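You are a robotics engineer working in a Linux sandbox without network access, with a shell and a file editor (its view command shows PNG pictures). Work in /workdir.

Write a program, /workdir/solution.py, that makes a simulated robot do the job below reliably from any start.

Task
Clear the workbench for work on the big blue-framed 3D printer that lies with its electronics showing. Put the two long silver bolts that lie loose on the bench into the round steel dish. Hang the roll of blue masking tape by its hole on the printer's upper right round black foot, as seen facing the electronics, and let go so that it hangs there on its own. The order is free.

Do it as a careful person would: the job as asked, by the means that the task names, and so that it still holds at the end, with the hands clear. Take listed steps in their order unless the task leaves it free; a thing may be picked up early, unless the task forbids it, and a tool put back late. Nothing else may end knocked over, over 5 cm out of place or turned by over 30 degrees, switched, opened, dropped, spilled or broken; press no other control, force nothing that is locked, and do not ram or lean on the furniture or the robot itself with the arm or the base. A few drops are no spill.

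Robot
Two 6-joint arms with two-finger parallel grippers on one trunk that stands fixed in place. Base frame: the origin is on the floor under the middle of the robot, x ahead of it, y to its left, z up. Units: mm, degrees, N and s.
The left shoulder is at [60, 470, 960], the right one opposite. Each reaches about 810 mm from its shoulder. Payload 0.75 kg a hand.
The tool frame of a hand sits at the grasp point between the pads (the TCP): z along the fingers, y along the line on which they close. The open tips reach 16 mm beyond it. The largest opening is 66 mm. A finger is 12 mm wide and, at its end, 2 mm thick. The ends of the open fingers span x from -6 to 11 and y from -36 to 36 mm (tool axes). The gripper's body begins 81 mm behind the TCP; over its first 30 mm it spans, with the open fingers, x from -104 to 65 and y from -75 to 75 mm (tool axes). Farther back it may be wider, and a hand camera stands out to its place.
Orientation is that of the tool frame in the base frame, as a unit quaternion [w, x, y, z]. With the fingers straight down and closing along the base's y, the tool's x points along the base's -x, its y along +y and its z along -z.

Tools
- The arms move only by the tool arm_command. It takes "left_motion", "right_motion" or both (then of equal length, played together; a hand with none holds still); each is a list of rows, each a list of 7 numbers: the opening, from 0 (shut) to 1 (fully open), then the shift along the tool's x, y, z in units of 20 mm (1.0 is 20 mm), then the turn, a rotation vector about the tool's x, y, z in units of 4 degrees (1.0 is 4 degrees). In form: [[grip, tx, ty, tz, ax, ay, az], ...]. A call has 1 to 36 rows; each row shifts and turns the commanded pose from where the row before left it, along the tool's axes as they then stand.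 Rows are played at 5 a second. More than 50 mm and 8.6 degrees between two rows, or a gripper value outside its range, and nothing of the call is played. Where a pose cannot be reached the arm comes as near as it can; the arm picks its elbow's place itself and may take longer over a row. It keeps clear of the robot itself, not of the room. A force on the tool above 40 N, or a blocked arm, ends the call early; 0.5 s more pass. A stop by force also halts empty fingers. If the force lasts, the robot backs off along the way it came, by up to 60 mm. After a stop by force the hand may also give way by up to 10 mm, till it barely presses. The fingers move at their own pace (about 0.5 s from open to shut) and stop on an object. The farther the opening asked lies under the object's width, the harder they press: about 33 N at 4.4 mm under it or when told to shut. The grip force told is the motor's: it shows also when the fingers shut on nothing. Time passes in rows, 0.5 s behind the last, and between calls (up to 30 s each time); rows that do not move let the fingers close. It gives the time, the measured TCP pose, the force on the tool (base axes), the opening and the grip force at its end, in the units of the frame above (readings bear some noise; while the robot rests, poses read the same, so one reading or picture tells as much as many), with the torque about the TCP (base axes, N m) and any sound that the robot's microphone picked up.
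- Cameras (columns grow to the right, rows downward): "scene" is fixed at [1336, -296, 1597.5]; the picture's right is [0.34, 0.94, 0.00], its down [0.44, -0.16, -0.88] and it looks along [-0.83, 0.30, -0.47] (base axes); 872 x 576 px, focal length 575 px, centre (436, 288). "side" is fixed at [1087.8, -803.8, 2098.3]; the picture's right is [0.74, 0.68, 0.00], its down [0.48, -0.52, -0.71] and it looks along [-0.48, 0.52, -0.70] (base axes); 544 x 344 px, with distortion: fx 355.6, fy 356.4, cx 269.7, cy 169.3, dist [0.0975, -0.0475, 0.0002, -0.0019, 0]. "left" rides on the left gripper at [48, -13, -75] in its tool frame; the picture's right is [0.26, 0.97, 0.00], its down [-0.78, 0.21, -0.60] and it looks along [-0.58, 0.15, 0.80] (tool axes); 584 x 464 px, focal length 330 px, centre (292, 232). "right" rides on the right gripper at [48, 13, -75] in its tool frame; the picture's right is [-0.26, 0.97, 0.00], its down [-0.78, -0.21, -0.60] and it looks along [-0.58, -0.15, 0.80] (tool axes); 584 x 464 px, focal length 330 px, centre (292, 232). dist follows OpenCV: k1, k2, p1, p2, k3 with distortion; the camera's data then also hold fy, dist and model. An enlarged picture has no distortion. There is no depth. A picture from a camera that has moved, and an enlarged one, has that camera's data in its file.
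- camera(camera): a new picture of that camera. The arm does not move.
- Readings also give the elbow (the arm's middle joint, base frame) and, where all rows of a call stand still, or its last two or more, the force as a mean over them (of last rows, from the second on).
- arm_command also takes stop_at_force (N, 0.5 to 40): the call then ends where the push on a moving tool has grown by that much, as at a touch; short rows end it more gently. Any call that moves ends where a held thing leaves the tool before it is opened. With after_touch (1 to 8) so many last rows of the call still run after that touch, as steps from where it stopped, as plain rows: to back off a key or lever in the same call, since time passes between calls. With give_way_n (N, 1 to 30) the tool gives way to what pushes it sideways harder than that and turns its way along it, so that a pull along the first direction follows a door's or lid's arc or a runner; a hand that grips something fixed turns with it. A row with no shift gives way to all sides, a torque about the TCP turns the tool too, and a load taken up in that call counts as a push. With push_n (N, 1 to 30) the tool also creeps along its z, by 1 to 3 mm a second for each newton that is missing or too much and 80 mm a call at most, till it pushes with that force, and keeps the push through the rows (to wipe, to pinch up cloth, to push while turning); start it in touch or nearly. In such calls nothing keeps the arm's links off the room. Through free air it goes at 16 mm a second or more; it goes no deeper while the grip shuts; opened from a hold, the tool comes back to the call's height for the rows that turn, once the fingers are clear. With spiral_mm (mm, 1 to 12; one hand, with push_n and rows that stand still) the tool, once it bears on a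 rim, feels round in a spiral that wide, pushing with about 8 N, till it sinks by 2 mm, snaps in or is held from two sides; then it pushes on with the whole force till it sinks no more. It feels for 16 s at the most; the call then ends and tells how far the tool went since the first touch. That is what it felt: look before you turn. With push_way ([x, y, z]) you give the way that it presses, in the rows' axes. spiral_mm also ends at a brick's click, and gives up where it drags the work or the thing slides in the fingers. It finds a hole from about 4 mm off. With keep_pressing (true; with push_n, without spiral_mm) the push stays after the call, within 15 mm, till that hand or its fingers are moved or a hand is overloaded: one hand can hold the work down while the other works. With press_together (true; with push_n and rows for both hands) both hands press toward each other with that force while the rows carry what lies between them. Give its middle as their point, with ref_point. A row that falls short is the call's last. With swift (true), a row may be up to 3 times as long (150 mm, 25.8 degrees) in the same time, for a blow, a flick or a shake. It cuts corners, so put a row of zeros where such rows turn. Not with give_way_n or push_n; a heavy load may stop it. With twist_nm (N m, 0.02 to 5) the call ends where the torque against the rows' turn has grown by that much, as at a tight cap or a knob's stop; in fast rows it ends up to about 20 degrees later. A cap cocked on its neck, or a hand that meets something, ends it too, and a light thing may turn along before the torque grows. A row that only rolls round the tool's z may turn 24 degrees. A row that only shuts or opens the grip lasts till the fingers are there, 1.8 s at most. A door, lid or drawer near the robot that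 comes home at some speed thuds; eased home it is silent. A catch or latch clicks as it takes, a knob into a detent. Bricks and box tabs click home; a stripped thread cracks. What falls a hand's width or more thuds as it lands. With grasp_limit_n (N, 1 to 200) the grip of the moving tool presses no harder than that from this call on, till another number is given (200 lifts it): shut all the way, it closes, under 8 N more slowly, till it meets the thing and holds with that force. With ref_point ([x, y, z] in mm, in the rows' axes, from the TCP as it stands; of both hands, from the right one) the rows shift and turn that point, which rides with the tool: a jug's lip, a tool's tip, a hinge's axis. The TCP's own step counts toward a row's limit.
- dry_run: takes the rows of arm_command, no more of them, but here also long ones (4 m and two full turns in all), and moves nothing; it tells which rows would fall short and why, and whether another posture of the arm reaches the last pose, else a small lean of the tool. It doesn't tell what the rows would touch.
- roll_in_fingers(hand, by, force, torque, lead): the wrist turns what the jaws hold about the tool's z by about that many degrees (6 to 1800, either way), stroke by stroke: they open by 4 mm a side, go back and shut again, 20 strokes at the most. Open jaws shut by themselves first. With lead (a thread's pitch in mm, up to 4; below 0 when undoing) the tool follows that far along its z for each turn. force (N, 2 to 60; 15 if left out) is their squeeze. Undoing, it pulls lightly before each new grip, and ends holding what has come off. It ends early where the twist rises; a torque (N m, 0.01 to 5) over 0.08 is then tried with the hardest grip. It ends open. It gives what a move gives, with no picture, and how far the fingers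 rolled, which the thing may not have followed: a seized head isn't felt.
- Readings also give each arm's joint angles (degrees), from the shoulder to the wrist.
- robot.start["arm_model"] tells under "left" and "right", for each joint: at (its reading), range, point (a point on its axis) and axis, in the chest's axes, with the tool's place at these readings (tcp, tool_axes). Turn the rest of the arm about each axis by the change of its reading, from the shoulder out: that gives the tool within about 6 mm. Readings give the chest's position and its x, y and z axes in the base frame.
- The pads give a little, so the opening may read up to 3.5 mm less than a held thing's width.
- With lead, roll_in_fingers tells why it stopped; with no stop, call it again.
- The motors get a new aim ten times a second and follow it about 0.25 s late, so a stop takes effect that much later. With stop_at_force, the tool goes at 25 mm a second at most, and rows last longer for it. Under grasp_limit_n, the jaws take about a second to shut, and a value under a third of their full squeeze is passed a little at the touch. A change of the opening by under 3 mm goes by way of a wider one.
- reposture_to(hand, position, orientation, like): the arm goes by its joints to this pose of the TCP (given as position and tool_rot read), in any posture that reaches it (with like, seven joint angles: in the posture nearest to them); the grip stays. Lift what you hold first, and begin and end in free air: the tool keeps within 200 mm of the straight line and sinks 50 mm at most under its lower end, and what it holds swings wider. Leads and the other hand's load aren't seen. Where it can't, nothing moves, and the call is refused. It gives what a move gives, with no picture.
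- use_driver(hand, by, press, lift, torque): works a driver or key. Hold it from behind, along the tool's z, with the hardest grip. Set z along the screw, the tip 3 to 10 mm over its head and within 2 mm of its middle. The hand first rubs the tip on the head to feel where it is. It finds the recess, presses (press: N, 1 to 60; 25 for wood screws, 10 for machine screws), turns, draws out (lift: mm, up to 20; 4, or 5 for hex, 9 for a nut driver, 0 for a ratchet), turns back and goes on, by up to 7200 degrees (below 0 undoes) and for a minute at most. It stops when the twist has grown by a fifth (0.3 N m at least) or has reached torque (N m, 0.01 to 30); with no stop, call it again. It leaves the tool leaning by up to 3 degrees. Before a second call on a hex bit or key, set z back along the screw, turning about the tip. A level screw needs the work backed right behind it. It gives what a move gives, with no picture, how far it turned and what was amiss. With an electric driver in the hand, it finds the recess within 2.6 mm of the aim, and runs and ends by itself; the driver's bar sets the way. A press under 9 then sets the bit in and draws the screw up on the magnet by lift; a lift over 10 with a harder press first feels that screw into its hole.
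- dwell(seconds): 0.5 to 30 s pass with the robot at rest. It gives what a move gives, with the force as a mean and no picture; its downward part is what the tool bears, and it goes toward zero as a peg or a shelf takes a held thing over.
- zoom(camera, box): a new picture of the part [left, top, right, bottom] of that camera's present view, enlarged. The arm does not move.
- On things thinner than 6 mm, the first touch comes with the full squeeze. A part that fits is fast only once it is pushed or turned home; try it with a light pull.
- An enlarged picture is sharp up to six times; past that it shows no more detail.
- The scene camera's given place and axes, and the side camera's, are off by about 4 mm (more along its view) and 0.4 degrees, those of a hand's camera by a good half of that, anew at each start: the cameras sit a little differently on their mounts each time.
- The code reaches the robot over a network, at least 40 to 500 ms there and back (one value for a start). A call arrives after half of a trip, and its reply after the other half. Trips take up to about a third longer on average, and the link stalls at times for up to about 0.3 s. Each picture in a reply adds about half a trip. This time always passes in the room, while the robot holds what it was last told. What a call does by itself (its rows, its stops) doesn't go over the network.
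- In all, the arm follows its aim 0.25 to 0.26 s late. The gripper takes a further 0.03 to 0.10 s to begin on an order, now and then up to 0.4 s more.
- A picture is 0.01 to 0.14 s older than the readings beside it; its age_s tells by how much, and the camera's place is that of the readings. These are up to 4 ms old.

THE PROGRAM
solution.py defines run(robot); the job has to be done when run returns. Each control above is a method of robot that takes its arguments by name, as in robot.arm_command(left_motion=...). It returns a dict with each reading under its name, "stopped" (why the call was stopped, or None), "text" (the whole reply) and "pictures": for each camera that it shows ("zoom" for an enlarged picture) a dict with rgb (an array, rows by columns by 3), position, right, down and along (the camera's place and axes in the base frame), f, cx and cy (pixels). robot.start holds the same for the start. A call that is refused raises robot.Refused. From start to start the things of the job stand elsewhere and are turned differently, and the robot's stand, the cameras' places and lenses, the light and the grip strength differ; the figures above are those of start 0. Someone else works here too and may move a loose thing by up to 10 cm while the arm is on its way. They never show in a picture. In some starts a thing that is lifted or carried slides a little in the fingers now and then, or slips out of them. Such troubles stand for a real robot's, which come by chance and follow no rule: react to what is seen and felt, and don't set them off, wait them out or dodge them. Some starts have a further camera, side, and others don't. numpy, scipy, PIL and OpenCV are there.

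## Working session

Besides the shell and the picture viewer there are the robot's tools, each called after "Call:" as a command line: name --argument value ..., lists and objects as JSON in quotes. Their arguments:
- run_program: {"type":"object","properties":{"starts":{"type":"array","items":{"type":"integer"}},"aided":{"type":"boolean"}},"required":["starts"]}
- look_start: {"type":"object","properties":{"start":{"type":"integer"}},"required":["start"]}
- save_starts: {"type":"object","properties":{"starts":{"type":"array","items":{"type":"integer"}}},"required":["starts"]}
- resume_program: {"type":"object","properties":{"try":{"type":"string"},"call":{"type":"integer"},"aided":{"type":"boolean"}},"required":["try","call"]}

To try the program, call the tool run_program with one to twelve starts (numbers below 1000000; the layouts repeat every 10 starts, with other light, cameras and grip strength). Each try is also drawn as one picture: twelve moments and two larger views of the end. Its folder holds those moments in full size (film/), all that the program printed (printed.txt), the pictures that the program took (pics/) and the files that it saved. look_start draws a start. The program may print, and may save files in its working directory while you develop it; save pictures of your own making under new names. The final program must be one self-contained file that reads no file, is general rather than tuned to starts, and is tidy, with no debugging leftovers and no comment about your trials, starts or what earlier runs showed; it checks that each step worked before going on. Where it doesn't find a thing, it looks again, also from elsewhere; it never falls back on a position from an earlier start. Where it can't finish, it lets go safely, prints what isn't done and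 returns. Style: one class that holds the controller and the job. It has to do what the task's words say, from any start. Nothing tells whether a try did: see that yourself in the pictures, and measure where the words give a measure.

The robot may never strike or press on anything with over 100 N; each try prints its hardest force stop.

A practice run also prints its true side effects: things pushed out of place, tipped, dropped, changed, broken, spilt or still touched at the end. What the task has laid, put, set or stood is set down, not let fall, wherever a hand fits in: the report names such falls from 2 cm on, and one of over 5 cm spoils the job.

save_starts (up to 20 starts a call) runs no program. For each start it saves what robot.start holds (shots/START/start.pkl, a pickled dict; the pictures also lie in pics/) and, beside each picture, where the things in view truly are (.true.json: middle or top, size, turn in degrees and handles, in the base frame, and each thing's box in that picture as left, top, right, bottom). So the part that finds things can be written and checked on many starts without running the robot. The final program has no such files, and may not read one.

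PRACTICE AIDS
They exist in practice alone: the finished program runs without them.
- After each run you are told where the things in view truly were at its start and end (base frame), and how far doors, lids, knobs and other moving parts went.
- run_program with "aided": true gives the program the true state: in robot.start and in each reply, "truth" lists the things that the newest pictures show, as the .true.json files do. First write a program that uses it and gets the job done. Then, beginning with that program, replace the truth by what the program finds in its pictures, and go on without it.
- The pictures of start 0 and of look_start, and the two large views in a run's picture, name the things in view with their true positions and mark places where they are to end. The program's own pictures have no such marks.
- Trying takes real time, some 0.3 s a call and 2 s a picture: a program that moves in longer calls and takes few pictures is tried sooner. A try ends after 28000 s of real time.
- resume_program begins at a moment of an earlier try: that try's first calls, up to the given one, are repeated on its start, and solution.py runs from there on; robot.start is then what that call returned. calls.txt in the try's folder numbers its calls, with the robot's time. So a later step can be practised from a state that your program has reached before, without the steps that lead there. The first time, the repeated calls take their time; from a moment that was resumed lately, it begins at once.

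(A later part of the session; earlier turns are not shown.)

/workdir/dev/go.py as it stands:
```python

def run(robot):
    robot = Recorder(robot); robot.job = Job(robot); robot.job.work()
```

```bash
cd /workdir; wc -l dev/main.py; cat dev/build.sh; cat dev/ed.py; sed -n 1,520p dev/main.py
```

```text
1164 dev/main.py
#!/bin/bash
cd /workdir/dev; cat main.py rec.py go.py > ../solution.py; python3 -m py_compile ../solution.py
s=open('/workdir/dev/main.py').read()
def rep(a,b):
    global s
    assert s.count(a)==1,(s.count(a),a)
    s=s.replace(a,b)
def cut(a,b,new):
    global s
    assert s.count(a)==1,(s.count(a),a)
    i=s.index(a); j=s.index(b,i) if b else len(s)
    s=s[:i]+new+s[j:]
def save(): open('/workdir/dev/main.py','w').write(s)
from itertools import product

import cv2
import numpy as np
from scipy.ndimage import map_coordinates
from scipy.optimize import least_squares, minimize
from scipy.spatial import cKDTree
from scipy.spatial.transform import Rotation

EX, EY, UP = np.eye(3)

# The bench and the things, in mm
BENCH_Z = 845.0
BOLT_COUNT, BOLT_LENGTH, BOLT_AXIS_HEIGHT, BOLT_REACH = 2, 45.0, 3.4, 700.0
DISH_RADIUS, DISH_HEIGHT, FLOOR_RADIUS, FLOOR_HEIGHT = 60.0, 42.0, 48.0, 14.0
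TAPE_RADIUS, CORE_RADIUS, HOLE_RADIUS, TAPE_WIDTH = 56.0, 41.0, 38.0, 25.0
FOOT_LENGTH, WASHER_RADIUS, PLATE_HALF_WIDTH = 17.0, 8.7, 21.0
FRAME_SIZE = np.array([412.0, 440.0, 440.0])
FOOT_FROM_CORNER = np.array([-69.0, 18.0, 426.0])
BELTS_FROM_FOOT = np.array([[231.0, -68.0, -370.0], [231.0, -68.0, -14.0]])

# The hand, in tool axes
TIP = np.array([2.5, 0.0, 16.0])
CAMERA = np.array([48.0, 13.0, -75.0])
GAZE = np.array([-0.25, -0.06, 1.0])
FINGER_SECTIONS = ((17.0, (-4.5, 9.5), (-1.0, 3.5)), (-30.0, (-24.0, 18.0), (2.0, 24.0)), (-50.0, (-31.0, 28.0), (3.0, 30.0)))
FULL_OPENING, TAPE_OPENING, RELEASE_OPENING, GRASP_DEPTH = 66.0, 42.0, 11.0, 18.0
MAX_ROWS = 36


def unit(vector):
    return np.asarray(vector, float) / np.linalg.norm(vector)


def heading(degrees):
    return np.array([np.cos(np.radians(degrees)), np.sin(np.radians(degrees)), 0.0])


def bearing(vector):
    return float(np.degrees(np.arctan2(vector[1], vector[0])))


def wrap(degrees, period=360.0):
    return (degrees + period / 2) % period - period / 2


def turn(vector):
    """Rotation matrix of a rotation vector in degrees."""
    return Rotation.from_rotvec(np.asarray(vector, float), degrees=True).as_matrix()


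def about(axis, degrees):
    """Rotation matrix about the y axis (1) or the z axis (2)."""
    c, s = np.cos(np.radians(degrees)), np.sin(np.radians(degrees))
    return np.array([[c, 0, s], [0, 1, 0], [-s, 0, c]] if axis == 1 else [[c, -s, 0], [s, c, 0], [0, 0, 1]])


def turn_vector(matrix):
    return Rotation.from_matrix(matrix).as_rotvec(degrees=True)


def axes(z, x):
    """Right-handed axes as columns: z as given, x as near as can be to the given one."""
    z = unit(z)
    x = unit(x - z * (x @ z))
    return np.column_stack([x, np.cross(z, x), z])


def across(normal):
    """Axes of the plane across a normal; for a level plane they are the base's."""
    return axes(normal, EX if abs(normal[0]) < 0.8 else EY)


def spokes(normal, count):
    """Unit vectors evenly spread in the plane across a normal."""
    plane = across(normal)
    angles = np.arange(count) * 2 * np.pi / count
    return np.outer(np.cos(angles), plane[:, 0]) + np.outer(np.sin(angles), plane[:, 1])


def project(picture, points):
    """Pixels (column, row) of points; those behind the camera land far outside."""
    offset = np.asarray(points, float) - picture["position"]
    depth = offset @ picture["along"]
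    pixels = np.stack([offset @ picture["right"], offset @ picture["down"]], -1)
    pixels = pixels * picture["f"] / np.maximum(depth, 1.0)[..., None] + [picture["cx"] - 0.5, picture["cy"] - 0.5]
    return np.where(depth[..., None] > 1.0, pixels, -1e4)


def sample(image, pixels):
    return map_coordinates(image, [pixels[..., 1], pixels[..., 0]], order=1, output=np.float32)


def pixel_size(picture, point):
    return max((point - picture["position"]) @ picture["along"], 20.0) / picture["f"]


def clear_of_fingers(picture, tcp, tool, opening):
    """Mask of a hand camera's picture that is 1 where no finger hides the view."""
    clear = np.ones(picture["rgb"].shape[:2], np.uint8)
    for side in (-1, 1):
        corners = [[x, side * (opening / 2 + y), z] for z, xs, ys in FINGER_SECTIONS for x in xs for y in ys]
        pixels = project(picture, tcp + np.array(corners) @ tool.T)
        cv2.fillConvexPoly(clear, cv2.convexHull(pixels.round().astype(np.int32)), 0)
    return clear.astype(np.float32)


def plane_view(picture, centre, half, step, plane=np.eye(3)):
    """The picture laid onto a plane: colours, a mask of what is seen, and each cell's place."""
    rows, columns = (np.arange(-h, h + step / 2, step) for h in np.broadcast_to(half, 2))
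    places = centre + rows[:, None, None] * plane[:, 0] + columns[None, :, None] * plane[:, 1]
    pixels = project(picture, places).astype(np.float32)
    rgb, shrink = picture["rgb"], step / pixel_size(picture, centre)
    if shrink > 1.3:
        rgb = cv2.GaussianBlur(rgb, (0, 0), 0.4 * shrink)
    colours = cv2.remap(rgb, pixels, None, cv2.INTER_LINEAR, borderMode=cv2.BORDER_REPLICATE)
    return colours, cv2.remap(picture["clear"], pixels, None, cv2.INTER_LINEAR) > 0.99, places


def disc(size):
    return cv2.getStructuringElement(cv2.MORPH_ELLIPSE, (size, size))


def blueness(rgb):
    """Log ratio of blue to red: wood lies far below zero, steel near it and blue things above."""
    rgb = rgb.astype(np.float32) + 8
    return np.log(rgb[..., 2] / rgb[..., 0])


def ring_mean(values, seen, inner, outer, step):
    """Mean of the seen values in a ring round each cell, and the share of the ring that is seen."""
    reach = int(outer / step) + 1
    radius = np.hypot(*np.mgrid[-reach:reach + 1, -reach:reach + 1]) * step
    kernel = ((radius >= inner) & (radius <= outer)).astype(np.float32)
    kernel /= kernel.sum()
    share = cv2.filter2D(seen.astype(np.float32), -1, kernel, borderType=cv2.BORDER_CONSTANT)
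    total = cv2.filter2D((values * seen).astype(np.float32), -1, kernel, borderType=cv2.BORDER_CONSTANT)
    return total / np.maximum(share, 0.02), share


def step_between(image, before, after):
    """How much a plain image rises from one set of pixels to the other, or a coloured one changes."""
    if image.ndim == 2:
        return sample(image, after) - sample(image, before)
    return np.linalg.norm([step_between(image[..., k], before, after) for k in range(3)], axis=0)


def find_edges(picture, image, points, ways, reach, contrast):
    """Searches from each point along its way, reach mm to both sides, for the steepest rise of
    the image. Gives the edge pixels, the ways in the picture and which searches found an edge."""
    start = project(picture, points)
    way = project(picture, points + ways) - start
    scale = np.maximum(np.linalg.norm(way, axis=1), 1e-6)
    way /= scale[:, None]
    span = int(np.clip(reach * np.median(scale), 3, 60))
    steps = np.arange(-span - 2, span + 2.1, 0.5)
    lines = start[:, None] + steps[None, :, None] * way[:, None]
    clear = sample(picture["clear"], lines) > 0.99
    rise = np.where(clear[:, 8:] & clear[:, :-8], step_between(image, lines[:, 1:-7], lines[:, 7:-1]), 0.0)
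    best = np.clip(rise.argmax(1), 3, rise.shape[1] - 4)
    near = best[:, None] + np.arange(-3, 4)
    weights = np.maximum(np.take_along_axis(rise, near, 1) - 0.6 * rise.max(1)[:, None], 0) + 1e-9
    shift = (weights * steps[4:-4][near]).sum(1) / weights.sum(1)
    found = (rise.max(1) > contrast) & (rise.argmax(1) == best) & (np.take_along_axis(rise, near, 1) != 0).all(1)
    return start + shift[:, None] * way, way, found


def fit_outline(picture, outline, centre, normal, reaches, leeway, tilt_leeway):
    """Fits a round thing's centre and axis to the edges in a picture. outline(centre, normal)
    lists (image, points, ways, contrast). The leeways tell how far the guess may be off, along
    its axis in mm and in tilt in degrees. Gives centre, axis and the share of edges that agree."""
    plane = across(normal)
    pose = lambda v: (centre + plane @ v[:3], turn(plane[:, :2] @ v[3:]) @ plane[:, 2])
    tolerance = max(0.7, 0.4 / pixel_size(picture, centre))
    values = np.zeros(5)
    for reach in reaches:
        parts = outline(*pose(values))
        edges, ways, found = (np.concatenate(a) for a in zip(*(find_edges(picture, *p[:3], reach, p[3]) for p in parts)))
        if found.sum() < 12:
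            return centre, normal, 0.0
        middle, axis = pose(values)
        offsets = np.concatenate([p[1] for p in parts])[found] - middle

        def misses(v):
            place, tilted = pose(v)
            lean = turn(np.degrees(np.cross(axis, tilted)))
            return ((project(picture, place + offsets @ lean.T) - edges[found]) * ways[found]).sum(1) / tolerance

        def residuals(v):
            miss = misses(v)
            return np.r_[np.sign(miss) * np.sqrt(np.log1p(miss ** 2)), v[2] / leeway, v[3:] / tilt_leeway]

        values = least_squares(lambda v: np.r_[misses(v), 3 * v[2] / leeway, 3 * v[3:] / tilt_leeway], values, loss="soft_l1", max_nfev=15).x
        values = least_squares(residuals, values, max_nfev=15).x
    return *pose(values), float((abs(misses(values)) < 1.5).sum() / len(found))


def find_tape(picture, guess, spread, normal=UP, leeway=8.0, tilt_leeway=4.0):
    """Middle of the tape's face that is turned to the camera, and the axis out of that face."""
    plane = across(normal)
    colours, seen, places = plane_view(picture, guess, np.add(spread, 60.0), 2.0, plane)
    blue = np.clip(blueness(colours), -0.3, 0.2) * 2 + 0.6
    face, share = ring_mean(blue, seen, CORE_RADIUS + 2, TAPE_RADIUS - 2, 2.0)
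    core, _ = ring_mean(blue, seen, CORE_RADIUS - 8, CORE_RADIUS - 1, 2.0)
    score = np.where(share > 0.2, (face - core) * np.minimum(share + 0.5, 1.0), 0.0)[30:-30, 30:-30]
    if score.max() < 0.35:
        return None
    centre = places[30:-30, 30:-30][np.unravel_index(score.argmax(), score.shape)]
    rgb = cv2.GaussianBlur(picture["rgb"], (0, 0), 0.7).astype(np.float32)
    image = rgb[..., 2] - rgb[..., 0]

    def outline(middle, axis):
        out = spokes(axis, 90)
        rim = middle + TAPE_RADIUS * out
        wall_seen = ((picture["position"] - rim) * out).sum(1) > 0
        return [(image, middle + CORE_RADIUS * out, out, 8.0),
                (image, rim - np.outer(wall_seen, TAPE_WIDTH * axis), -out, 8.0)]

    centre, axis, agree = fit_outline(picture, outline, centre, normal, (8.0, 4.0, 2.0), leeway, tilt_leeway)
    return (centre, axis, agree) if agree > 0.15 else None


def wood_level(colours, seen):
    """Blueness of the bench top, which fills most of a view of the bench."""
    bright = seen & (colours[..., 0] > 0.6 * np.percentile(colours[..., 0][seen], 75))
    return min(float(np.percentile(blueness(colours)[bright], 35)), -0.3)


def fit_dish(picture, guess, leeway=2.0):
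    """Middle of the dish's rim from a close guess, and the share of the rim in view that agrees."""
    image, out = blueness(cv2.GaussianBlur(picture["rgb"], (0, 0), 0.7)), spokes(UP, 120)
    outline = lambda middle, axis: [(image, middle + DISH_RADIUS * out, -out, 0.08)]
    centre, _, agree = fit_outline(picture, outline, guess, UP, (8.0, 4.0, 2.5), leeway, 1.0)
    in_view = sample(picture["clear"], project(picture, centre + DISH_RADIUS * out)).mean()
    return centre, agree / max(in_view, 0.15)


def find_dish(picture, guess, spread, leeway=2.0):
    """Middle of the dish's rim, and the share of the rim that agrees."""
    colours, seen, places = plane_view(picture, guess, np.add(spread, 80.0), 2.0)
    if seen.sum() < 500:
        return None
    grey = 1 - blueness(colours) / wood_level(colours, seen)
    steel = np.clip((grey - 0.2) / 0.3, 0, 1) * (blueness(colours) < 0.25) * (colours.max(2) > 35)
    inside, share = ring_mean(steel, seen, 30.0, DISH_RADIUS - 2, 2.0)
    outside, _ = ring_mean(steel, seen, DISH_RADIUS + 3, DISH_RADIUS + 12, 2.0)
    score = np.where(share > 0.25, (inside - outside) * np.minimum(share + 0.5, 1.0), 0.0)[40:-40, 40:-40]
    if score.max() < 0.4:
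        return None
    centre, agree = fit_dish(picture, places[40:-40, 40:-40][np.unravel_index(score.argmax(), score.shape)], leeway)
    return (centre, agree) if agree > 0.3 else None


def frame_points():
    """Points on the middle lines of the printer frame's bars, from its lower right corner."""
    corners = [np.array([x, y, z]) for x in (0, 1) for y in (0, 1) for z in (0, 1)]
    along = np.linspace(0.03, 0.97, 25)[:, None]
    bars = [a + along * (b - a) for a in corners for b in corners
            if (b - a).min() == 0 and (b - a).sum() == 1 and (b[0] == 1 or b[1] == 0 or a[2] == 1)]
    return np.vstack(bars) * FRAME_SIZE


def find_printer(picture):
    """Lower right corner of the printer's frame on the robot's side, and the printer's axes."""
    blue = (blueness(picture["rgb"]) > 0.3).astype(np.float32)
    bars = frame_points()

    def cover(v, image):
        corner = np.array([v[0], v[1], BENCH_Z + 10.0])
        return float(sample(image, project(picture, corner + bars @ turn(v[2] * UP).T)).mean())

    image = cv2.GaussianBlur(blue, (0, 0), 8)
    grid = [(x, y, 0.0) for x in range(200, 600, 15) for y in range(-150, 400, 15)]
    best = max(grid, key=lambda v: cover(v, image))
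    for blur in (8, 4):
        image = cv2.GaussianBlur(blue, (0, 0), blur)
        simplex = np.vstack([best, best + np.diag([8.0, 8.0, 2.0])])
        best = minimize(lambda v: 0.002 * v[2] ** 2 - cover(v, image), best, method="Nelder-Mead", options={"initial_simplex": simplex}).x
    return best, cover(best, blue)


def metal_on_wood(colours, seen):
    """For each cell of a 1 mm grid: whether it is bench top, and how much greyer and how much
    darker it is than the bench top round it."""
    red = colours[..., 0].astype(np.float32) + 8
    woody = seen & (blueness(colours) < 0.5 * wood_level(colours, seen))
    woody &= red > 0.55 * np.percentile(red[woody], 70) if woody.any() else False
    weight = woody.astype(np.float32)
    spread = lambda image: cv2.GaussianBlur(image, (0, 0), 6.0) + 0.02 * cv2.blur(image, (90, 90))
    filled = spread(colours * weight[..., None]) / (spread(weight)[..., None] + 1e-6)
    ground = cv2.medianBlur(np.where(woody[..., None], colours, filled).astype(np.uint8), 25)
    grey = np.clip((blueness(colours) - blueness(ground)) / -np.minimum(blueness(ground), -0.3), 0, 1)
    return woody, grey * seen, np.log((ground[..., 0].astype(np.float32) + 8) / red)


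def bolt_scores(odd):
    """For each cell of a 1 mm grid, how well a bolt fits there, and at which angle."""
    rows, columns = np.mgrid[-36:37, -36:37]
    best, angles = np.zeros(odd.shape, np.float32), np.zeros(odd.shape)
    for angle in range(0, 180, 9):
        way = heading(angle)
        u, v = rows * way[0] + columns * way[1], columns * way[0] - rows * way[1]

        def strip(u0, u1, v0, v1):
            kernel = np.clip(np.minimum(u - u0, u1 - u) + 0.5, 0, 1) * np.clip(np.minimum(v - v0, v1 - v) + 0.5, 0, 1)
            return cv2.filter2D(odd, -1, (kernel / kernel.sum()).astype(np.float32))

        shank = np.min([strip(u0, u0 + 14, -2.5, 2.5) for u0 in (-21, -7, 7)], 0)
        flanks = np.maximum(strip(-18, 18, 7, 13), strip(-18, 18, -13, -7))
        beyond = np.maximum(strip(-34, -27, -2.5, 2.5), strip(27, 34, -2.5, 2.5))
        score = shank - flanks - 0.5 * beyond
        angles[score > best] = angle
        best = np.maximum(best, score)
    return best, angles


def find_bolts(picture, guess, spread):
    """Bolts lying on the bench, best first, each as (middle, direction, score)."""
    margin = 45
    colours, seen, places = plane_view(picture, guess, np.add(spread, margin), 1.0)
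    if seen.sum() < 2000:
        return []
    woody, grey, shade = metal_on_wood(colours, seen)
    odd = np.clip(grey + 0.7 * np.maximum(shade, 0), 0, 1) * seen
    bulky = cv2.dilate(cv2.morphologyEx((odd > 0.4).astype(np.uint8), cv2.MORPH_OPEN, disc(15)), disc(5)) > 0
    best, angles = bolt_scores(odd * ~bulky)
    best *= np.pad(np.ones(np.subtract(best.shape, 2 * margin)), margin)
    bolts = []
    while best.max() > 0.22:
        cell = np.unravel_index(best.argmax(), best.shape)
        score, middle, way = float(best[cell]), places[cell], heading(angles[cell])
        lengthwise, sideways = abs((places - middle) @ way), (places - middle) @ np.cross(UP, way)
        best[(lengthwise < 30) & (abs(sideways) < 7)] = 0
        strip = lambda aside, half: (lengthwise < 19) & (abs(sideways - aside) < half)
        shank, gleam = strip(0, 2.5), max((strip(aside, 1.5) for aside in range(-4, 5)), key=lambda cells: grey[cells].mean())
        silver = shade[gleam].mean() < 0.7 and grey[gleam].mean() > 0.28 and blueness(colours[gleam]).mean() < 0.15
        if not (silver and seen[shank].all() and min(woody[strip(aside, 6)].mean() for aside in (-14, 14)) > 0.25):
            continue
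        near = (lengthwise < 26) & (abs(sideways) < 5.5) & ~bulky
        weights = np.maximum(np.minimum(odd[near], 0.6 * odd[shank].mean() + grey[near]) - 0.4 * odd[shank].mean(), 0)
        middle = np.average(places[near], 0, weights)
        way = np.linalg.eigh(np.cov(places[near].T, aweights=weights))[1][:, 2]
        bolts.append((middle, way, score))
    return bolts


def find_foot(picture, guess, spread):
    """Middle of the bright washer that lies sunk in the black foot, which stands on a blue plate."""
    colours, seen, places = plane_view(picture, guess, spread + 30.0, 0.5, axes(-EX, EY))
    light = np.log(colours.min(2).astype(np.float32) + 12)
    washer, _ = ring_mean(light, seen, WASHER_RADIUS - 3, WASHER_RADIUS - 0.5, 0.5)
    rubber, share = ring_mean(light, seen, WASHER_RADIUS + 1.5, WASHER_RADIUS + 5, 0.5)
    plate, _ = ring_mean((blueness(colours) > 0.4).astype(np.float32), seen, 19.0, 28.0, 0.5)
    score = np.where((share > 0.9) & (plate > 0.04), washer - rubber, 0.0)[60:-60, 60:-60]
    if score.max() < 0.5:
        return None
    centre = places[60:-60, 60:-60][np.unravel_index(score.argmax(), score.shape)]
    image = cv2.GaussianBlur(picture["rgb"].min(2), (0, 0), 0.7).astype(np.float32)

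    def outline(middle, axis):
        out = spokes(axis, 60)
        return [(image, middle + WASHER_RADIUS * out, -out, 20.0)]

    centre, _, agree = fit_outline(picture, outline, centre, -EX, (3.0, 1.5), 20.0, 1.0)
    return (centre, score.max(), agree) if agree > 0.4 else None


def find_held_tape(picture, tcp, tool, lean, depth):
    """Middle and axis of the near face of the tape whose wall is between the pads. The search
    starts from how far the fingers lean against its axis and how deep their tips reach in."""
    rgb = cv2.GaussianBlur(picture["rgb"], (0, 0), 0.8).astype(np.float32)
    blue, out = np.clip(blueness(rgb), -0.4, 0.6), spokes(UP, 120)
    colour = np.log(rgb + 15)
    lens = tool.T @ (picture["position"] - tcp)

    def pose(v):
        frame = about(1, 180 - v[0]) @ turn(v[1] * EX)
        return TIP + frame @ [v[3] + 0.5 * v[2] * np.tan(np.radians(v[0])), v[4], v[2]], frame

    def edges(v):
        middle, frame = pose(v)
        ways, eye = out @ frame.T, frame.T @ (lens - middle)
        through = eye + (HOLE_RADIUS * out - TAPE_WIDTH * UP - eye) * eye[2] / (eye[2] + TAPE_WIDTH)
        open_to_view = np.linalg.norm(through, axis=1) < HOLE_RADIUS - 1
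        rings = ((blue, CORE_RADIUS * ways, ways, 0.25), (blue, TAPE_RADIUS * ways, -ways, 0.25),
                 (colour, (HOLE_RADIUS * ways - TAPE_WIDTH * frame[:, 2]) + 1e4 * ~open_to_view[:, None] * EY, ways, 0.12))
        return [(image, tcp + (middle + ring) @ tool.T, way @ tool.T, contrast) for image, ring, way, contrast in rings]

    def strength(v, width):
        total = 0.0
        for image, points, ways, contrast in edges(v):
            before, after = project(picture, points - width * ways), project(picture, points + width * ways)
            clear = sample(picture["clear"], before) * sample(picture["clear"], after)
            total += (clear * np.clip(step_between(image, before, after) / contrast - 0.3, -0.5, 2)).sum() / max(clear.sum(), 12)
        return total / 6 - 0.01 * (((v - usual) / spread) ** 2).sum()

    usual, spread = np.array([lean, -1.0, depth, 0.0, 45.5]), np.array([15.0, 4.0, 5.0, 3.0, 1.5])
    grid = [np.array([a, -1.0, d, s, 45.5]) for a in range(6, 51, 4) for d in range(8, 24, 3) for s in (-3, 0, 3)]
    fits = sorted(grid, key=lambda v: -strength(v, 2.0))[:6]
    for width in (2.0, 1.0, 0.5):
        fits = [minimize(lambda v: -strength(v, width), fit, method="Nelder-Mead", options={
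            "initial_simplex": np.vstack([fit, fit + np.diag(spread * width / 6)]), "xatol": 0.1, "fatol": 0.002}).x for fit in fits]
    values = max(fits, key=lambda v: strength(v, 0.5))
    middle, frame = pose(values)
    note('  held', values, strength(values, 0.5))  #dbg
    return (middle, frame[:, 2]) if strength(values, 0.5) > 0.6 else None


def dish_floor(dish):
    """Where the middle of a bolt is that lies on the middle of the dish's floor."""
    return np.array([*dish[:2], BENCH_Z + FLOOR_HEIGHT + BOLT_AXIS_HEIGHT])


def screws_in_dish(picture, dish):
    """Places that dark things cover in the dish, measured from the middle of its floor."""
    colours, seen, places = plane_view(picture, dish_floor(dish), 62.0, 1.0)
    light, places = np.log(colours.mean(2).astype(np.float32) + 10), places - dish_floor(dish)
    dark = cv2.morphologyEx(light, cv2.MORPH_BLACKHAT, disc(15))
    covered = cv2.morphologyEx((seen & (dark > 0.55)).astype(np.uint8), cv2.MORPH_OPEN, np.ones((3, 3))) > 0
    return places[covered & (np.linalg.norm(places, axis=2) < FLOOR_RADIUS - 4)]


def bolts_in_dish(picture, dish):
    """Long bright rods in the dish, each as its middle from the middle of the floor and its direction."""
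    finds, bolts = [], []
    for angle in range(0, 180, 3):
        colours, seen, places = plane_view(picture, dish_floor(dish), 62.0, 0.5, about(2, angle))
        light, places = cv2.blur(np.log(colours.mean(2).astype(np.float32) + 10), (2, 23)), places - dish_floor(dish)
        flank = cv2.erode(light, np.ones((1, 7)))
        ridge = seen * (light - np.maximum(np.roll(flank, 6, 1), np.roll(flank, -6, 1))) * (light > np.median(light) - 0.3)
        score = np.min([np.roll(ridge, rows, 0) for rows in range(-26, 27, 13)], 0) * (np.linalg.norm(places, axis=2) < FLOOR_RADIUS - 5)
        peaks = (score > 0.15) & (score == cv2.dilate(score, np.ones((15, 5))))
        finds += [(value, place, heading(angle)) for value, place in zip(score[peaks], places[peaks])]
    for value, middle, way in sorted(finds, key=lambda find: -find[0]):
        if all(gap_to_rod(middle[None], *bolt, BOLT_LENGTH / 2)[0] > 4.5 or abs(way @ bolt[1]) < 0.9 for bolt in bolts):
            bolts.append((middle, way))
            note('    rod', value, middle, bearing(way))  #dbg
    return bolts


def leaning(azimuth, lean, flipped=False):
    """Tool axes that lean from straight down toward an azimuth, closing across it. The hand
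    camera is on the under side, or on the upper side when flipped."""
    way = heading(azimuth)
    return axes(np.sin(np.radians(lean)) * way - np.cos(np.radians(lean)) * UP, way if flipped else -way)


def viewing(point, way, distance, x):
    """Pose in which the hand camera sees a point along a way, clear of the fingers."""
    tool = axes(way, x) @ axes(GAZE, EX).T
    return point - distance * unit(way) - tool @ CAMERA, tool


def hand_points(opening):
    """Points on the outside of the gripper, in tool axes."""
    fingers = [[2.5 + sx * (6 + 0.3 * d), sy * (opening / 2 + 2 + 0.38 * d), 16 - d]
               for d in (0, 10, 20, 30, 45, 65) for sx in (-1, 0, 1) for sy in (-1, 1)]
    body = [[x, y, -81] for x in (-35, 20) for y in (-75, -40, 0, 40, 75)]
    body += [[x, y, z] for x, z in ((-100, -91), (-104, -115), (-70, -100)) for y in (-24, 0, 24)]
    body += [[55, 13, -66], [65, 13, -81], [0, 0, -140], [0, 0, -200]]
    return np.array(fingers + body, float)


def gap_to_drum(points, centre, radius, top):
    """Distance of each point from an upright cylinder that stands on the bench."""
    out, above = np.linalg.norm((points - centre)[:, :2], axis=1) - radius, points[:, 2] - top
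    return np.where((out > 0) & (above > 0), np.hypot(out, above), np.maximum(out, above))


def gap_to_rod(points, middle, way, half):
    """Distance of each point from a line piece."""
    along = np.clip((points - middle) @ way, -half, half)
    return np.linalg.norm(points - middle - np.outer(along, way), axis=1)


def easing(count):
    """Shares of a move for its rows: it starts briskly and ends gently."""
    return np.sin(np.arange(1, count + 1) / count * np.pi / 2)


class Job:
    """Drives the right arm and does the job with it."""

    def __init__(self, robot):
        self.robot = robot
        start = robot.start
        model = start["arm_model"]["right"]
        points = np.array(model["point"])
        self.shoulder = start["chest position"] + points[1]
        upper = points[3] - points[1]
        self.upper_arm = np.linalg.norm(upper)
        self.forearm = np.linalg.norm(points[5] - points[3])
        self.hand_length = np.linalg.norm(model["tcp"] - points[5])
        self.crook = np.degrees(np.arctan2(upper @ heading(model["at"][0]), upper[2])) - model["at"][1]
        self.limits = np.delete(np.array(model["range"], float), 2, 0)
        self.fixed_cameras = [name for name in ("scene", "side") if name in start["pictures"]]
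        self.offsets, self.mount = np.zeros(6), np.zeros(6)
        self.read(start)
        self.home = self.tcp, self.tool
        self.aim, self.lead, self.sense = self.joints, np.array([0, -1.0, 0, 0, 0, 0]), np.ones(6)
        self.grip = FULL_OPENING
        self.dish = self.tape = self.foot = None
        self.bolts, self.tried, self.laid, self.contents = [], [], [], []
        self.hold = self.source = None
        self.way_back = []

    # Arm

    def read(self, reply):
        w, x, y, z = reply["right_tool_rot"]
        self.told = np.array(reply["right_position"], float), Rotation.from_quat([x, y, z, w]).as_matrix()
        self.opening = reply["right_grip_width"]
        self.locate()

    def locate(self):
        """Works out where the hand truly is from what the motors tell."""
        self.joints = self.joints_for(*self.told)[0] + self.offsets
        self.tcp, self.tool = self.pose_of(self.joints)

    def pose_of(self, joints):
```

```bash
cd /workdir; sed -n 520,860p dev/main.py
```

```text
    def pose_of(self, joints):
        """TCP and tool axes at six joint angles."""
        base, shoulder, elbow, roll, pitch, twist = joints
        upper = about(2, base) @ about(1, shoulder + self.crook)
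        fore = about(2, base) @ about(1, shoulder + elbow)
        tool = fore @ about(2, roll) @ about(1, pitch) @ about(2, twist)
        return self.shoulder + self.upper_arm * upper[:, 2] + self.forearm * fore[:, 2] + self.hand_length * tool[:, 2], tool

    def joints_for(self, tcp, tool):
        """Joint angles for a pose, elbow up, and how many mm the arm could stretch farther."""
        wrist = tcp - self.hand_length * tool[:, 2] - self.shoulder
        a, b = self.upper_arm, self.forearm
        spare = a + b - np.linalg.norm(wrist)
        span = a + b - max(spare, 0.01)
        base = bearing(wrist)
        rise = np.degrees(np.arctan2(np.hypot(*wrist[:2]), wrist[2]) - np.arccos((a * a + span * span - b * b) / (2 * a * span)))
        bend = 180 - np.degrees(np.arccos((a * a + b * b - span * span) / (2 * a * b)))
        rest = (about(2, base) @ about(1, rise + bend)).T @ tool
        roll, twist = bearing(rest[:, 2]), bearing([-rest[2, 0], rest[2, 1]])
        pitch = np.degrees(np.arccos(np.clip(rest[2, 2], -1, 1)))
        return np.array([base, rise - self.crook, bend + self.crook, roll, pitch, twist]), spare

    def ease(self, tcp, tool):
        """How far a pose is from the arm's limits, in mm of stretch or degrees; below 0 it is past one."""
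        joints, spare = self.joints_for(tcp, tool)
        joints -= self.offsets
        return min(spare, (joints - self.limits[:, 0]).min(), (self.limits[:, 1] - joints).min(), joints[4] - 12)

    def half_slack(self, joints):
        """How far friction lets each joint trail its aim; the shoulder's grows as the arm reaches out."""
        return np.array([0.22, 0.88 + 0.01 * max(joints[1], 0), 0.33, 0.22, 0.27, 0.2])

    def send(self, aims):
        """Leads the commanded pose through joint angles. Gives why the arm was stopped, or None."""
        rows, (tcp, tool) = [], self.pose_of(self.aim)
        for aim in aims:
            far, turned = self.pose_of(aim)
            count = int(max(np.linalg.norm(far - tcp) / 42, np.linalg.norm(turn_vector(tool.T @ turned)) / 7.5)) + 1
            for joints in np.linspace(self.aim, aim, count + 1)[1:]:
                far, turned = self.pose_of(joints)
                rows.append([self.grip / FULL_OPENING, *(tool.T @ (far - tcp) / 20).tolist(), *(turn_vector(tool.T @ turned) / 4).tolist()])
                tcp, tool = far, turned
            self.aim = aim
        for first in range(0, len(rows), MAX_ROWS):
            reply = self.robot.arm_command(right_motion=rows[first:first + MAX_ROWS])
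            self.read(reply)
            if reply["stopped"]:
                note('   STOP', reply['stopped'], reply['right_wrist_force'])  #dbg
                self.aim = self.joints - self.offsets
                return reply["stopped"]
        return None

    def follow(self, path, touching=False):
        """Leads the joints along a path. Friction holds each one back by its slack, so the aim
        runs ahead of it; how far is learnt from every move that ends in free air. A stop in what
        should be free air interrupts the step."""
        at, aims, run = self.joints, [], np.zeros(6)
        for goal in path:
            moving = abs(goal - at) > 0.08
            sense = np.where(moving, np.sign(goal - at), self.sense)
            if not aims:
                aims.append(at + self.lead + sense * self.half_slack(at))
            run = np.where(sense == self.sense, run, 0) + moving * abs(goal - at)
            at, self.sense = np.where(moving, goal, at), sense
            aims.append(at + self.lead + sense * self.half_slack(at))
        stopped = self.send(aims + aims[-1:])
        if stopped and not touching:
            raise InterruptedError(stopped)
        if not touching:
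            lag, slack = self.aim - self.joints, self.half_slack(self.joints)
            self.lead += 0.4 * (run > 0.7) * (lag - self.sense * slack - self.lead)
            self.lead = np.clip(self.lead, lag - slack - 0.3, lag + slack + 0.3)
        goal = self.pose_of(path[-1])  #dbg
        note('   move', len(aims), 'p', self.tcp, 'err', self.tcp - goal[0], turn_vector(self.tool @ goal[1].T), 'F', self.robot.last['right_wrist_force'], 'w', self.opening, 'q', self.joints.round().astype(int), 't', self.robot.last['t'])  #dbg

    def glide(self, tcp, tool=None, pace=20.0, touching=False):
        """Moves the hand in a straight line, about pace mm a row."""
        swing = np.zeros(3) if tool is None else turn_vector(tool @ self.tool.T)
        count = int(1.3 * max(np.linalg.norm(tcp - self.tcp) / pace, np.linalg.norm(swing) * 3 / pace)) + 2
        self.follow([self.joints_for(self.tcp + (tcp - self.tcp) * t, turn(swing * t) @ self.tool)[0] for t in easing(count)], touching)

    def bring(self, tcp, tool, within=4.0, pace=20.0):
        """Glides to a pose and corrects till the hand is there."""
        for _ in range(3):
            self.glide(tcp, tool, pace)
            if np.linalg.norm(tcp - self.tcp) <= within:
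                break

    def lowest(self, tcp, tool):
        return tcp[2] + (hand_points(self.grip) @ tool[2]).min()

    def swing(self, *stations, pace=35.0):
        """Moves through the stations (TCP, tool axes), evenly in the joints, never dipping between them."""
        path, before = [], self.joints
        for station in stations:
            after = self.joints_for(*station)[0]
            floor = min(self.lowest(*self.pose_of(before)), self.lowest(*station))
            fine = [self.pose_of(joints) for joints in np.linspace(before, after, 11)]
            count = int(10 * max(max(np.linalg.norm(b[0] - a[0]) / pace, np.linalg.norm(turn_vector(b[1] @ a[1].T)) * 5 / pace)
                                 for a, b in zip(fine, fine[1:]))) + 2
            for t in easing(count + 2) if station is stations[-1] else np.arange(1, count + 1) / count:
                tcp, tool = self.pose_of(before + (after - before) * t)
                path.append(self.joints_for(tcp + max(floor - self.lowest(tcp, tool), 0) * UP, tool)[0])
            before = after
        self.follow(path)

        self.grip = opening
        if self.send([self.aim] * 3):
            self.send([self.aim] * 3)
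        note('   grip', opening, 'w', self.opening, 'p', self.tcp)  #dbg

    # Cameras

    def placed(self, picture):
        """A hand camera's picture with that camera's true place and axes, and the fingers masked."""
        swing = self.tool @ turn(self.mount[:3]) @ self.told[1].T
        lens = self.told[1].T @ (picture["position"] - self.told[0]) + self.mount[3:]
        picture = dict(picture, position=self.tcp + self.tool @ lens, **{k: swing @ picture[k] for k in ("right", "down", "along")})
        return dict(picture, clear=clear_of_fingers(picture, self.tcp, self.tool, self.opening))

    def hand_picture(self, zoom_on=None, half=None):
        """A picture of the hand camera, or the part of it round a point."""
        picture = self.placed(self.robot.camera(camera="right")["pictures"]["right"])
        return picture if zoom_on is None else self.placed(self.enlarged("right", picture, zoom_on, half))

    def enlarged(self, camera, view, centre, half):
        """The part of a camera's view that holds a box of that half size round a point."""
        corners = centre + np.array([[x, y, z] for x in (-1, 1) for y in (-1, 1) for z in (-1, 1)]) * half
        pixels = project(view, corners)
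        size = np.array(view["rgb"].shape[1::-1])
        low, high = np.clip(pixels.min(0), 0, size - 40), np.clip(pixels.max(0), 40, size)
        box = [int(v) for v in (*low, *np.maximum(high, low + 40))]
        return self.robot.zoom(camera=camera, box=box)["pictures"]["zoom"]

    def fixed_picture(self, camera, centre, half):
        picture = self.enlarged(camera, self.robot.start["pictures"][camera], centre, half)
        return dict(picture, clear=np.ones(picture["rgb"].shape[:2], np.float32))

    # Calibration

    def calibration_views(self, count=7):
        """Poses that see the tape from postures as unlike each other as can be."""
        ahead, poses = bearing(self.tape - self.shoulder), []
        for azimuth, lean, spin, distance in product(range(-60, 61, 30), (15, 30, 45), (-150, -60, 20, 90, 150), (230, 290)):
            way = leaning(ahead + azimuth, lean)[:, 2]
            tcp, tool = viewing(self.tape, way, distance, heading(ahead + 180 - spin))
            points = tcp + hand_points(FULL_OPENING) @ tool.T
            if self.ease(tcp, tool) > 12 and points[:, 2].min() > BENCH_Z + 100 and self.room(points) > 60:
                poses.append((tcp, tool))
        joints = np.array([self.joints_for(*pose)[0] for pose in poses]).reshape(-1, 6)
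        scaled = joints * [1, 1, 1, 1, 1, 0.4]
        chosen = [int(np.argmin(joints[:, 5]))] if poses else []
        while 0 < len(chosen) < min(count, len(poses)):
            chosen.append(int(np.linalg.norm(scaled[:, None] - scaled[chosen], axis=2).min(1).argmax()))
        return [poses[k] for k in sorted(chosen, key=lambda k: joints[k, 5])]

    def fit_arm(self, sightings, guess):
        """Fits the joints' offsets, the camera's seat and the tape's place to sightings of the tape,
        each the told joint angles with its middle and axis from the camera. Gives the worst miss."""
        def misses(v):
            seat, result = turn(v[6:9]), []
            for joints, middle, axis in sightings:
                tcp, tool = self.pose_of(joints + v[:6])
                place = tcp + tool @ (CAMERA + v[9:12] + seat @ middle)
                result.append([*(place - [*v[12:], BENCH_Z + TAPE_WIDTH]), *np.degrees(tool @ seat @ axis)[:2]])
            return np.array(result)

        usual = np.r_[np.zeros(12), guess[:2]]
        spread = np.r_[1.2, [3.0] * 5, [0.35] * 3, [2.0] * 3, 10.0, 10.0]
        values = least_squares(lambda v: np.r_[misses(v).ravel() / 0.7, (v - usual) / spread], usual).x
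        self.lead += self.offsets - values[:6]
        self.offsets, self.mount = values[:6], values[6:12]
        self.tape = np.array([*values[12:], BENCH_Z + TAPE_WIDTH])
        self.locate()
        note('  fit', len(sightings), values, 'worst', abs(misses(values)).max(0))  #dbg
        return np.linalg.norm(misses(values)[:, :3], axis=1).max()

    def calibrate(self):
        """The motors' readings are off by some degrees: learns by how much from views of the tape."""
        sightings, worst, guess = [], np.inf, self.tape
        for pose in self.calibration_views():
            self.travel(pose)
            picture = self.hand_picture()
            found = find_tape(picture, self.tape, (110, 110), UP, 15.0, 15.0)
            note('  tape', found and (found[0], found[1] * 57.3, found[2]))  #dbg
            if not found or found[2] < 0.4:
                continue
            if np.linalg.norm(found[0] - self.tape) > (25 if sightings else 40):
                return False
            camera = self.tool @ turn(self.mount[:3])
            sightings.append((self.joints - self.offsets, camera.T @ (found[0] - picture["position"]), camera.T @ found[1]))
            worst = self.fit_arm(sightings, guess)
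        return len(sightings) >= 5 and worst < 3.5

    # Getting about

    def rise(self, height):
        """Lifts the hand, drawing it in a little, till all of it is above a height over the bench."""
        lift = BENCH_Z + height - self.lowest(self.tcp, self.tool)
        if lift > 5:
            self.glide(self.tcp + lift * (UP - 0.3 * heading(bearing(self.tcp - self.shoulder))))

    def travel(self, *stations, pace=35.0):
        """Leaves the bench or the printer's foot by the safe way and goes on through the stations."""
        self.rise(60)
        self.way_back = [station for station in self.way_back if station[0][1] < self.tcp[1] + 20]
        self.swing(*self.way_back, *stations, pace=pace)
        self.way_back = []

    def holds(self):
        return self.grip == 0 and self.opening > 2

    def put_back(self):
        """Sets what the hand holds down level where it was taken from."""
        (place, tool, opening), (middle, axis) = self.source, self.hold
        tool = turn(np.degrees(np.cross(tool @ axis, UP))) @ tool
        self.travel((place + 60 * UP - tool @ middle, tool), pace=24.0)
        self.glide(place - 2 * UP - tool @ middle, tool, 8.0, touching=True)
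        self.set_grip(opening)

    # Finding things

    def overviews(self, height):
        """Pictures of the bench from one place after another, each with the middle and the half
        size of the part that it shows at that height above the bench."""
        self.travel(self.home)
        tiles = [np.array([x, y, BENCH_Z + height]) for x in (440, 660) for y in (-490, -250, -10)]
        for camera in self.fixed_cameras:
            yield [(self.fixed_picture(camera, tile, np.array([170, 180, 10])), tile, (115, 125)) for tile in tiles]
        for tile in tiles:
            pose = self.view_of(tile, 330.0)
            if pose:
                self.swing(pose)
                yield [(self.hand_picture(), tile, (170, 170))]

    def view_of(self, point, distance):
        """The steepest safe pose that shows a point on the bench to the hand camera."""
        ahead = bearing(point - self.shoulder)
        for lean, side in product(range(10, 61, 5), (0, 20, 40)):
            tcp, tool = viewing(point, leaning(ahead + side, lean)[:, 2], distance, -heading(ahead + side))
            if self.ease(tcp, tool) > 20 and self.room(tcp + hand_points(FULL_OPENING) @ tool.T) > 25:
                return tcp, tool
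        return None

    def search(self, finder, height):
        """Looks all over the bench for a round thing that stands so high."""
        for views in self.overviews(height):
            finds = [found for found in (finder(picture, tile, half, leeway=1.0) for picture, tile, half in views) if found]
            note('  search', finder.__name__, [(f[0], f[-1]) for f in finds])  #dbg
            best = max(finds, key=lambda found: found[-1], default=None)
            if best and best[-1] > 0.35:
                return best[0]
        return None

    def search_tape(self):
        self.tape = self.search(find_tape, TAPE_WIDTH)
        return self.tape is not None

    def search_dish(self):
        self.dish = self.search(find_dish, DISH_HEIGHT)
        return self.dish is not None

    def search_printer(self):
        """Finds the printer's frame, and from it about where its upper right foot is."""
        for camera in self.fixed_cameras * 2:
            corner, cover = find_printer(self.fixed_picture(camera, np.array([600, 300, BENCH_Z + 220]), np.array([450, 500, 260])))
            note('  printer', camera, corner, cover)  #dbg
            if cover > 0.3:
                self.foot = np.array([*corner[:2], BENCH_Z + 10.0]) + FOOT_FROM_CORNER
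                return True
        return False

    def loose_bolts(self, picture, middle, half):
        """The bolts on the bench in a picture, without what lies in the dish or out of reach."""
        return [bolt for bolt in find_bolts(picture, middle, half)
                if bolt[2] > 0.28 and np.linalg.norm((bolt[0] - self.shoulder)[:2]) < BOLT_REACH
                and np.linalg.norm((bolt[0] - self.dish)[:2]) > FLOOR_RADIUS]

    def search_bolt(self):
        """Looks all over the bench for a loose bolt; of several, it gives the one tried least."""
        tries = lambda bolt: sum(np.linalg.norm(bolt[0] - place) < 15 for place in self.tried)
        for views in self.overviews(BOLT_AXIS_HEIGHT):
            self.bolts = sorted((bolt for view in views for bolt in self.loose_bolts(*view)), key=lambda bolt: (tries(bolt) // 2, -bolt[2]))
            note('  search bolts', self.bolts)  #dbg
            if self.bolts and tries(self.bolts[0]) < 4:
                self.tried.append(self.bolts[0][0])
                return self.bolts[0][:2]
        return None

    def room(self, points):
        """Least distance of points from the printer, its belt ends and the dish."""
        gaps = [np.inf]
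        if self.foot is not None:
            gaps.append(np.maximum(self.foot[1] - 27 - points[:, 1], self.foot[0] - 10 - points[:, 0]).min())
            gaps += [gap_to_rod(points, self.foot + belt, EY, 50.0).min() - 12 for belt in BELTS_FROM_FOOT]
        if self.dish is not None:
            gaps.append(gap_to_drum(points, self.dish, DISH_RADIUS, BENCH_Z + DISH_HEIGHT).min())
        return min(gaps)

    # Tape

    def hanging_pose(self, middle, axis):
        """Tool axes for hanging the tape as it is held, and by how many degrees they leave it
        askew: where the arm is too short to hold it square to the foot, it goes on at a slant."""
        square = axes(-EX, UP) @ axes(axis, EY).T

        def worth(choice):
            tool = turn(choice[0] * UP) @ turn(choice[1] * EX) @ square
            poses = [(self.hole_at(gap, drop) - tool @ middle, tool) for gap, drop in ((35, 10), (0, 19))]
            twist = self.joints_for(*poses[0])[0][5]
            return min(*(self.ease(*pose) for pose in poses), 16) * 1.5 - choice[0] - 0.05 * abs(choice[1] + 20) - 99 * (twist < 0)

        askew, roll = max(product(range(0, 31, 2), range(-45, 16, 4)), key=worth)
        return turn(askew * UP) @ turn(roll * EX) @ square, askew

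    def hole_at(self, gap, drop):
        """Middle of the tape's near face with its far face a gap from the foot's plate."""
        return self.foot + [FOOT_LENGTH / 2 - TAPE_WIDTH - gap, 0.0, -drop]

    def stations(self, tool):
        """The way from over the bench to beside the foot, round the printer's corner."""
        return [(np.array([430.0, self.foot[1] - 260, BENCH_Z + 220]), turn(-45 * EX) @ tool),
                (self.foot + [-45, -205, -80], turn(-20 * EX) @ tool)]

    def nominal_hold(self, lean):
        """Middle and axis of the tape's upper face, in tool axes, when it is grasped at that lean."""
        frame = about(1, 180 - lean)
        return TIP + frame @ [0.6 * GRASP_DEPTH * np.tan(np.radians(lean)), 46.0, GRASP_DEPTH], frame[:, 2]

    def measure_foot(self):
        """Finds the foot with the hand camera from two sides and crosses the lines of sight."""
        tool = self.hanging_pose(*self.nominal_hold(35))[0]
        self.travel(*self.stations(tool))
        self.way_back = self.stations(tool)[::-1]
        sights = []
        for azimuth, rise, distance in ((22, -4, 180), (8, 20, 180), (24, 14, 200), (14, 6, 220)):
            way = heading(azimuth) + np.tan(np.radians(rise)) * UP
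            poses = [viewing(self.foot, way, distance, turn(roll * EX) @ EY) for roll in range(-60, 1, 10)]
            pose = max(poses, key=lambda p: min(self.ease(*p), 25) - 99 * (self.joints_for(*p)[0][5] < 0))
            if self.ease(*pose) < 3:
```

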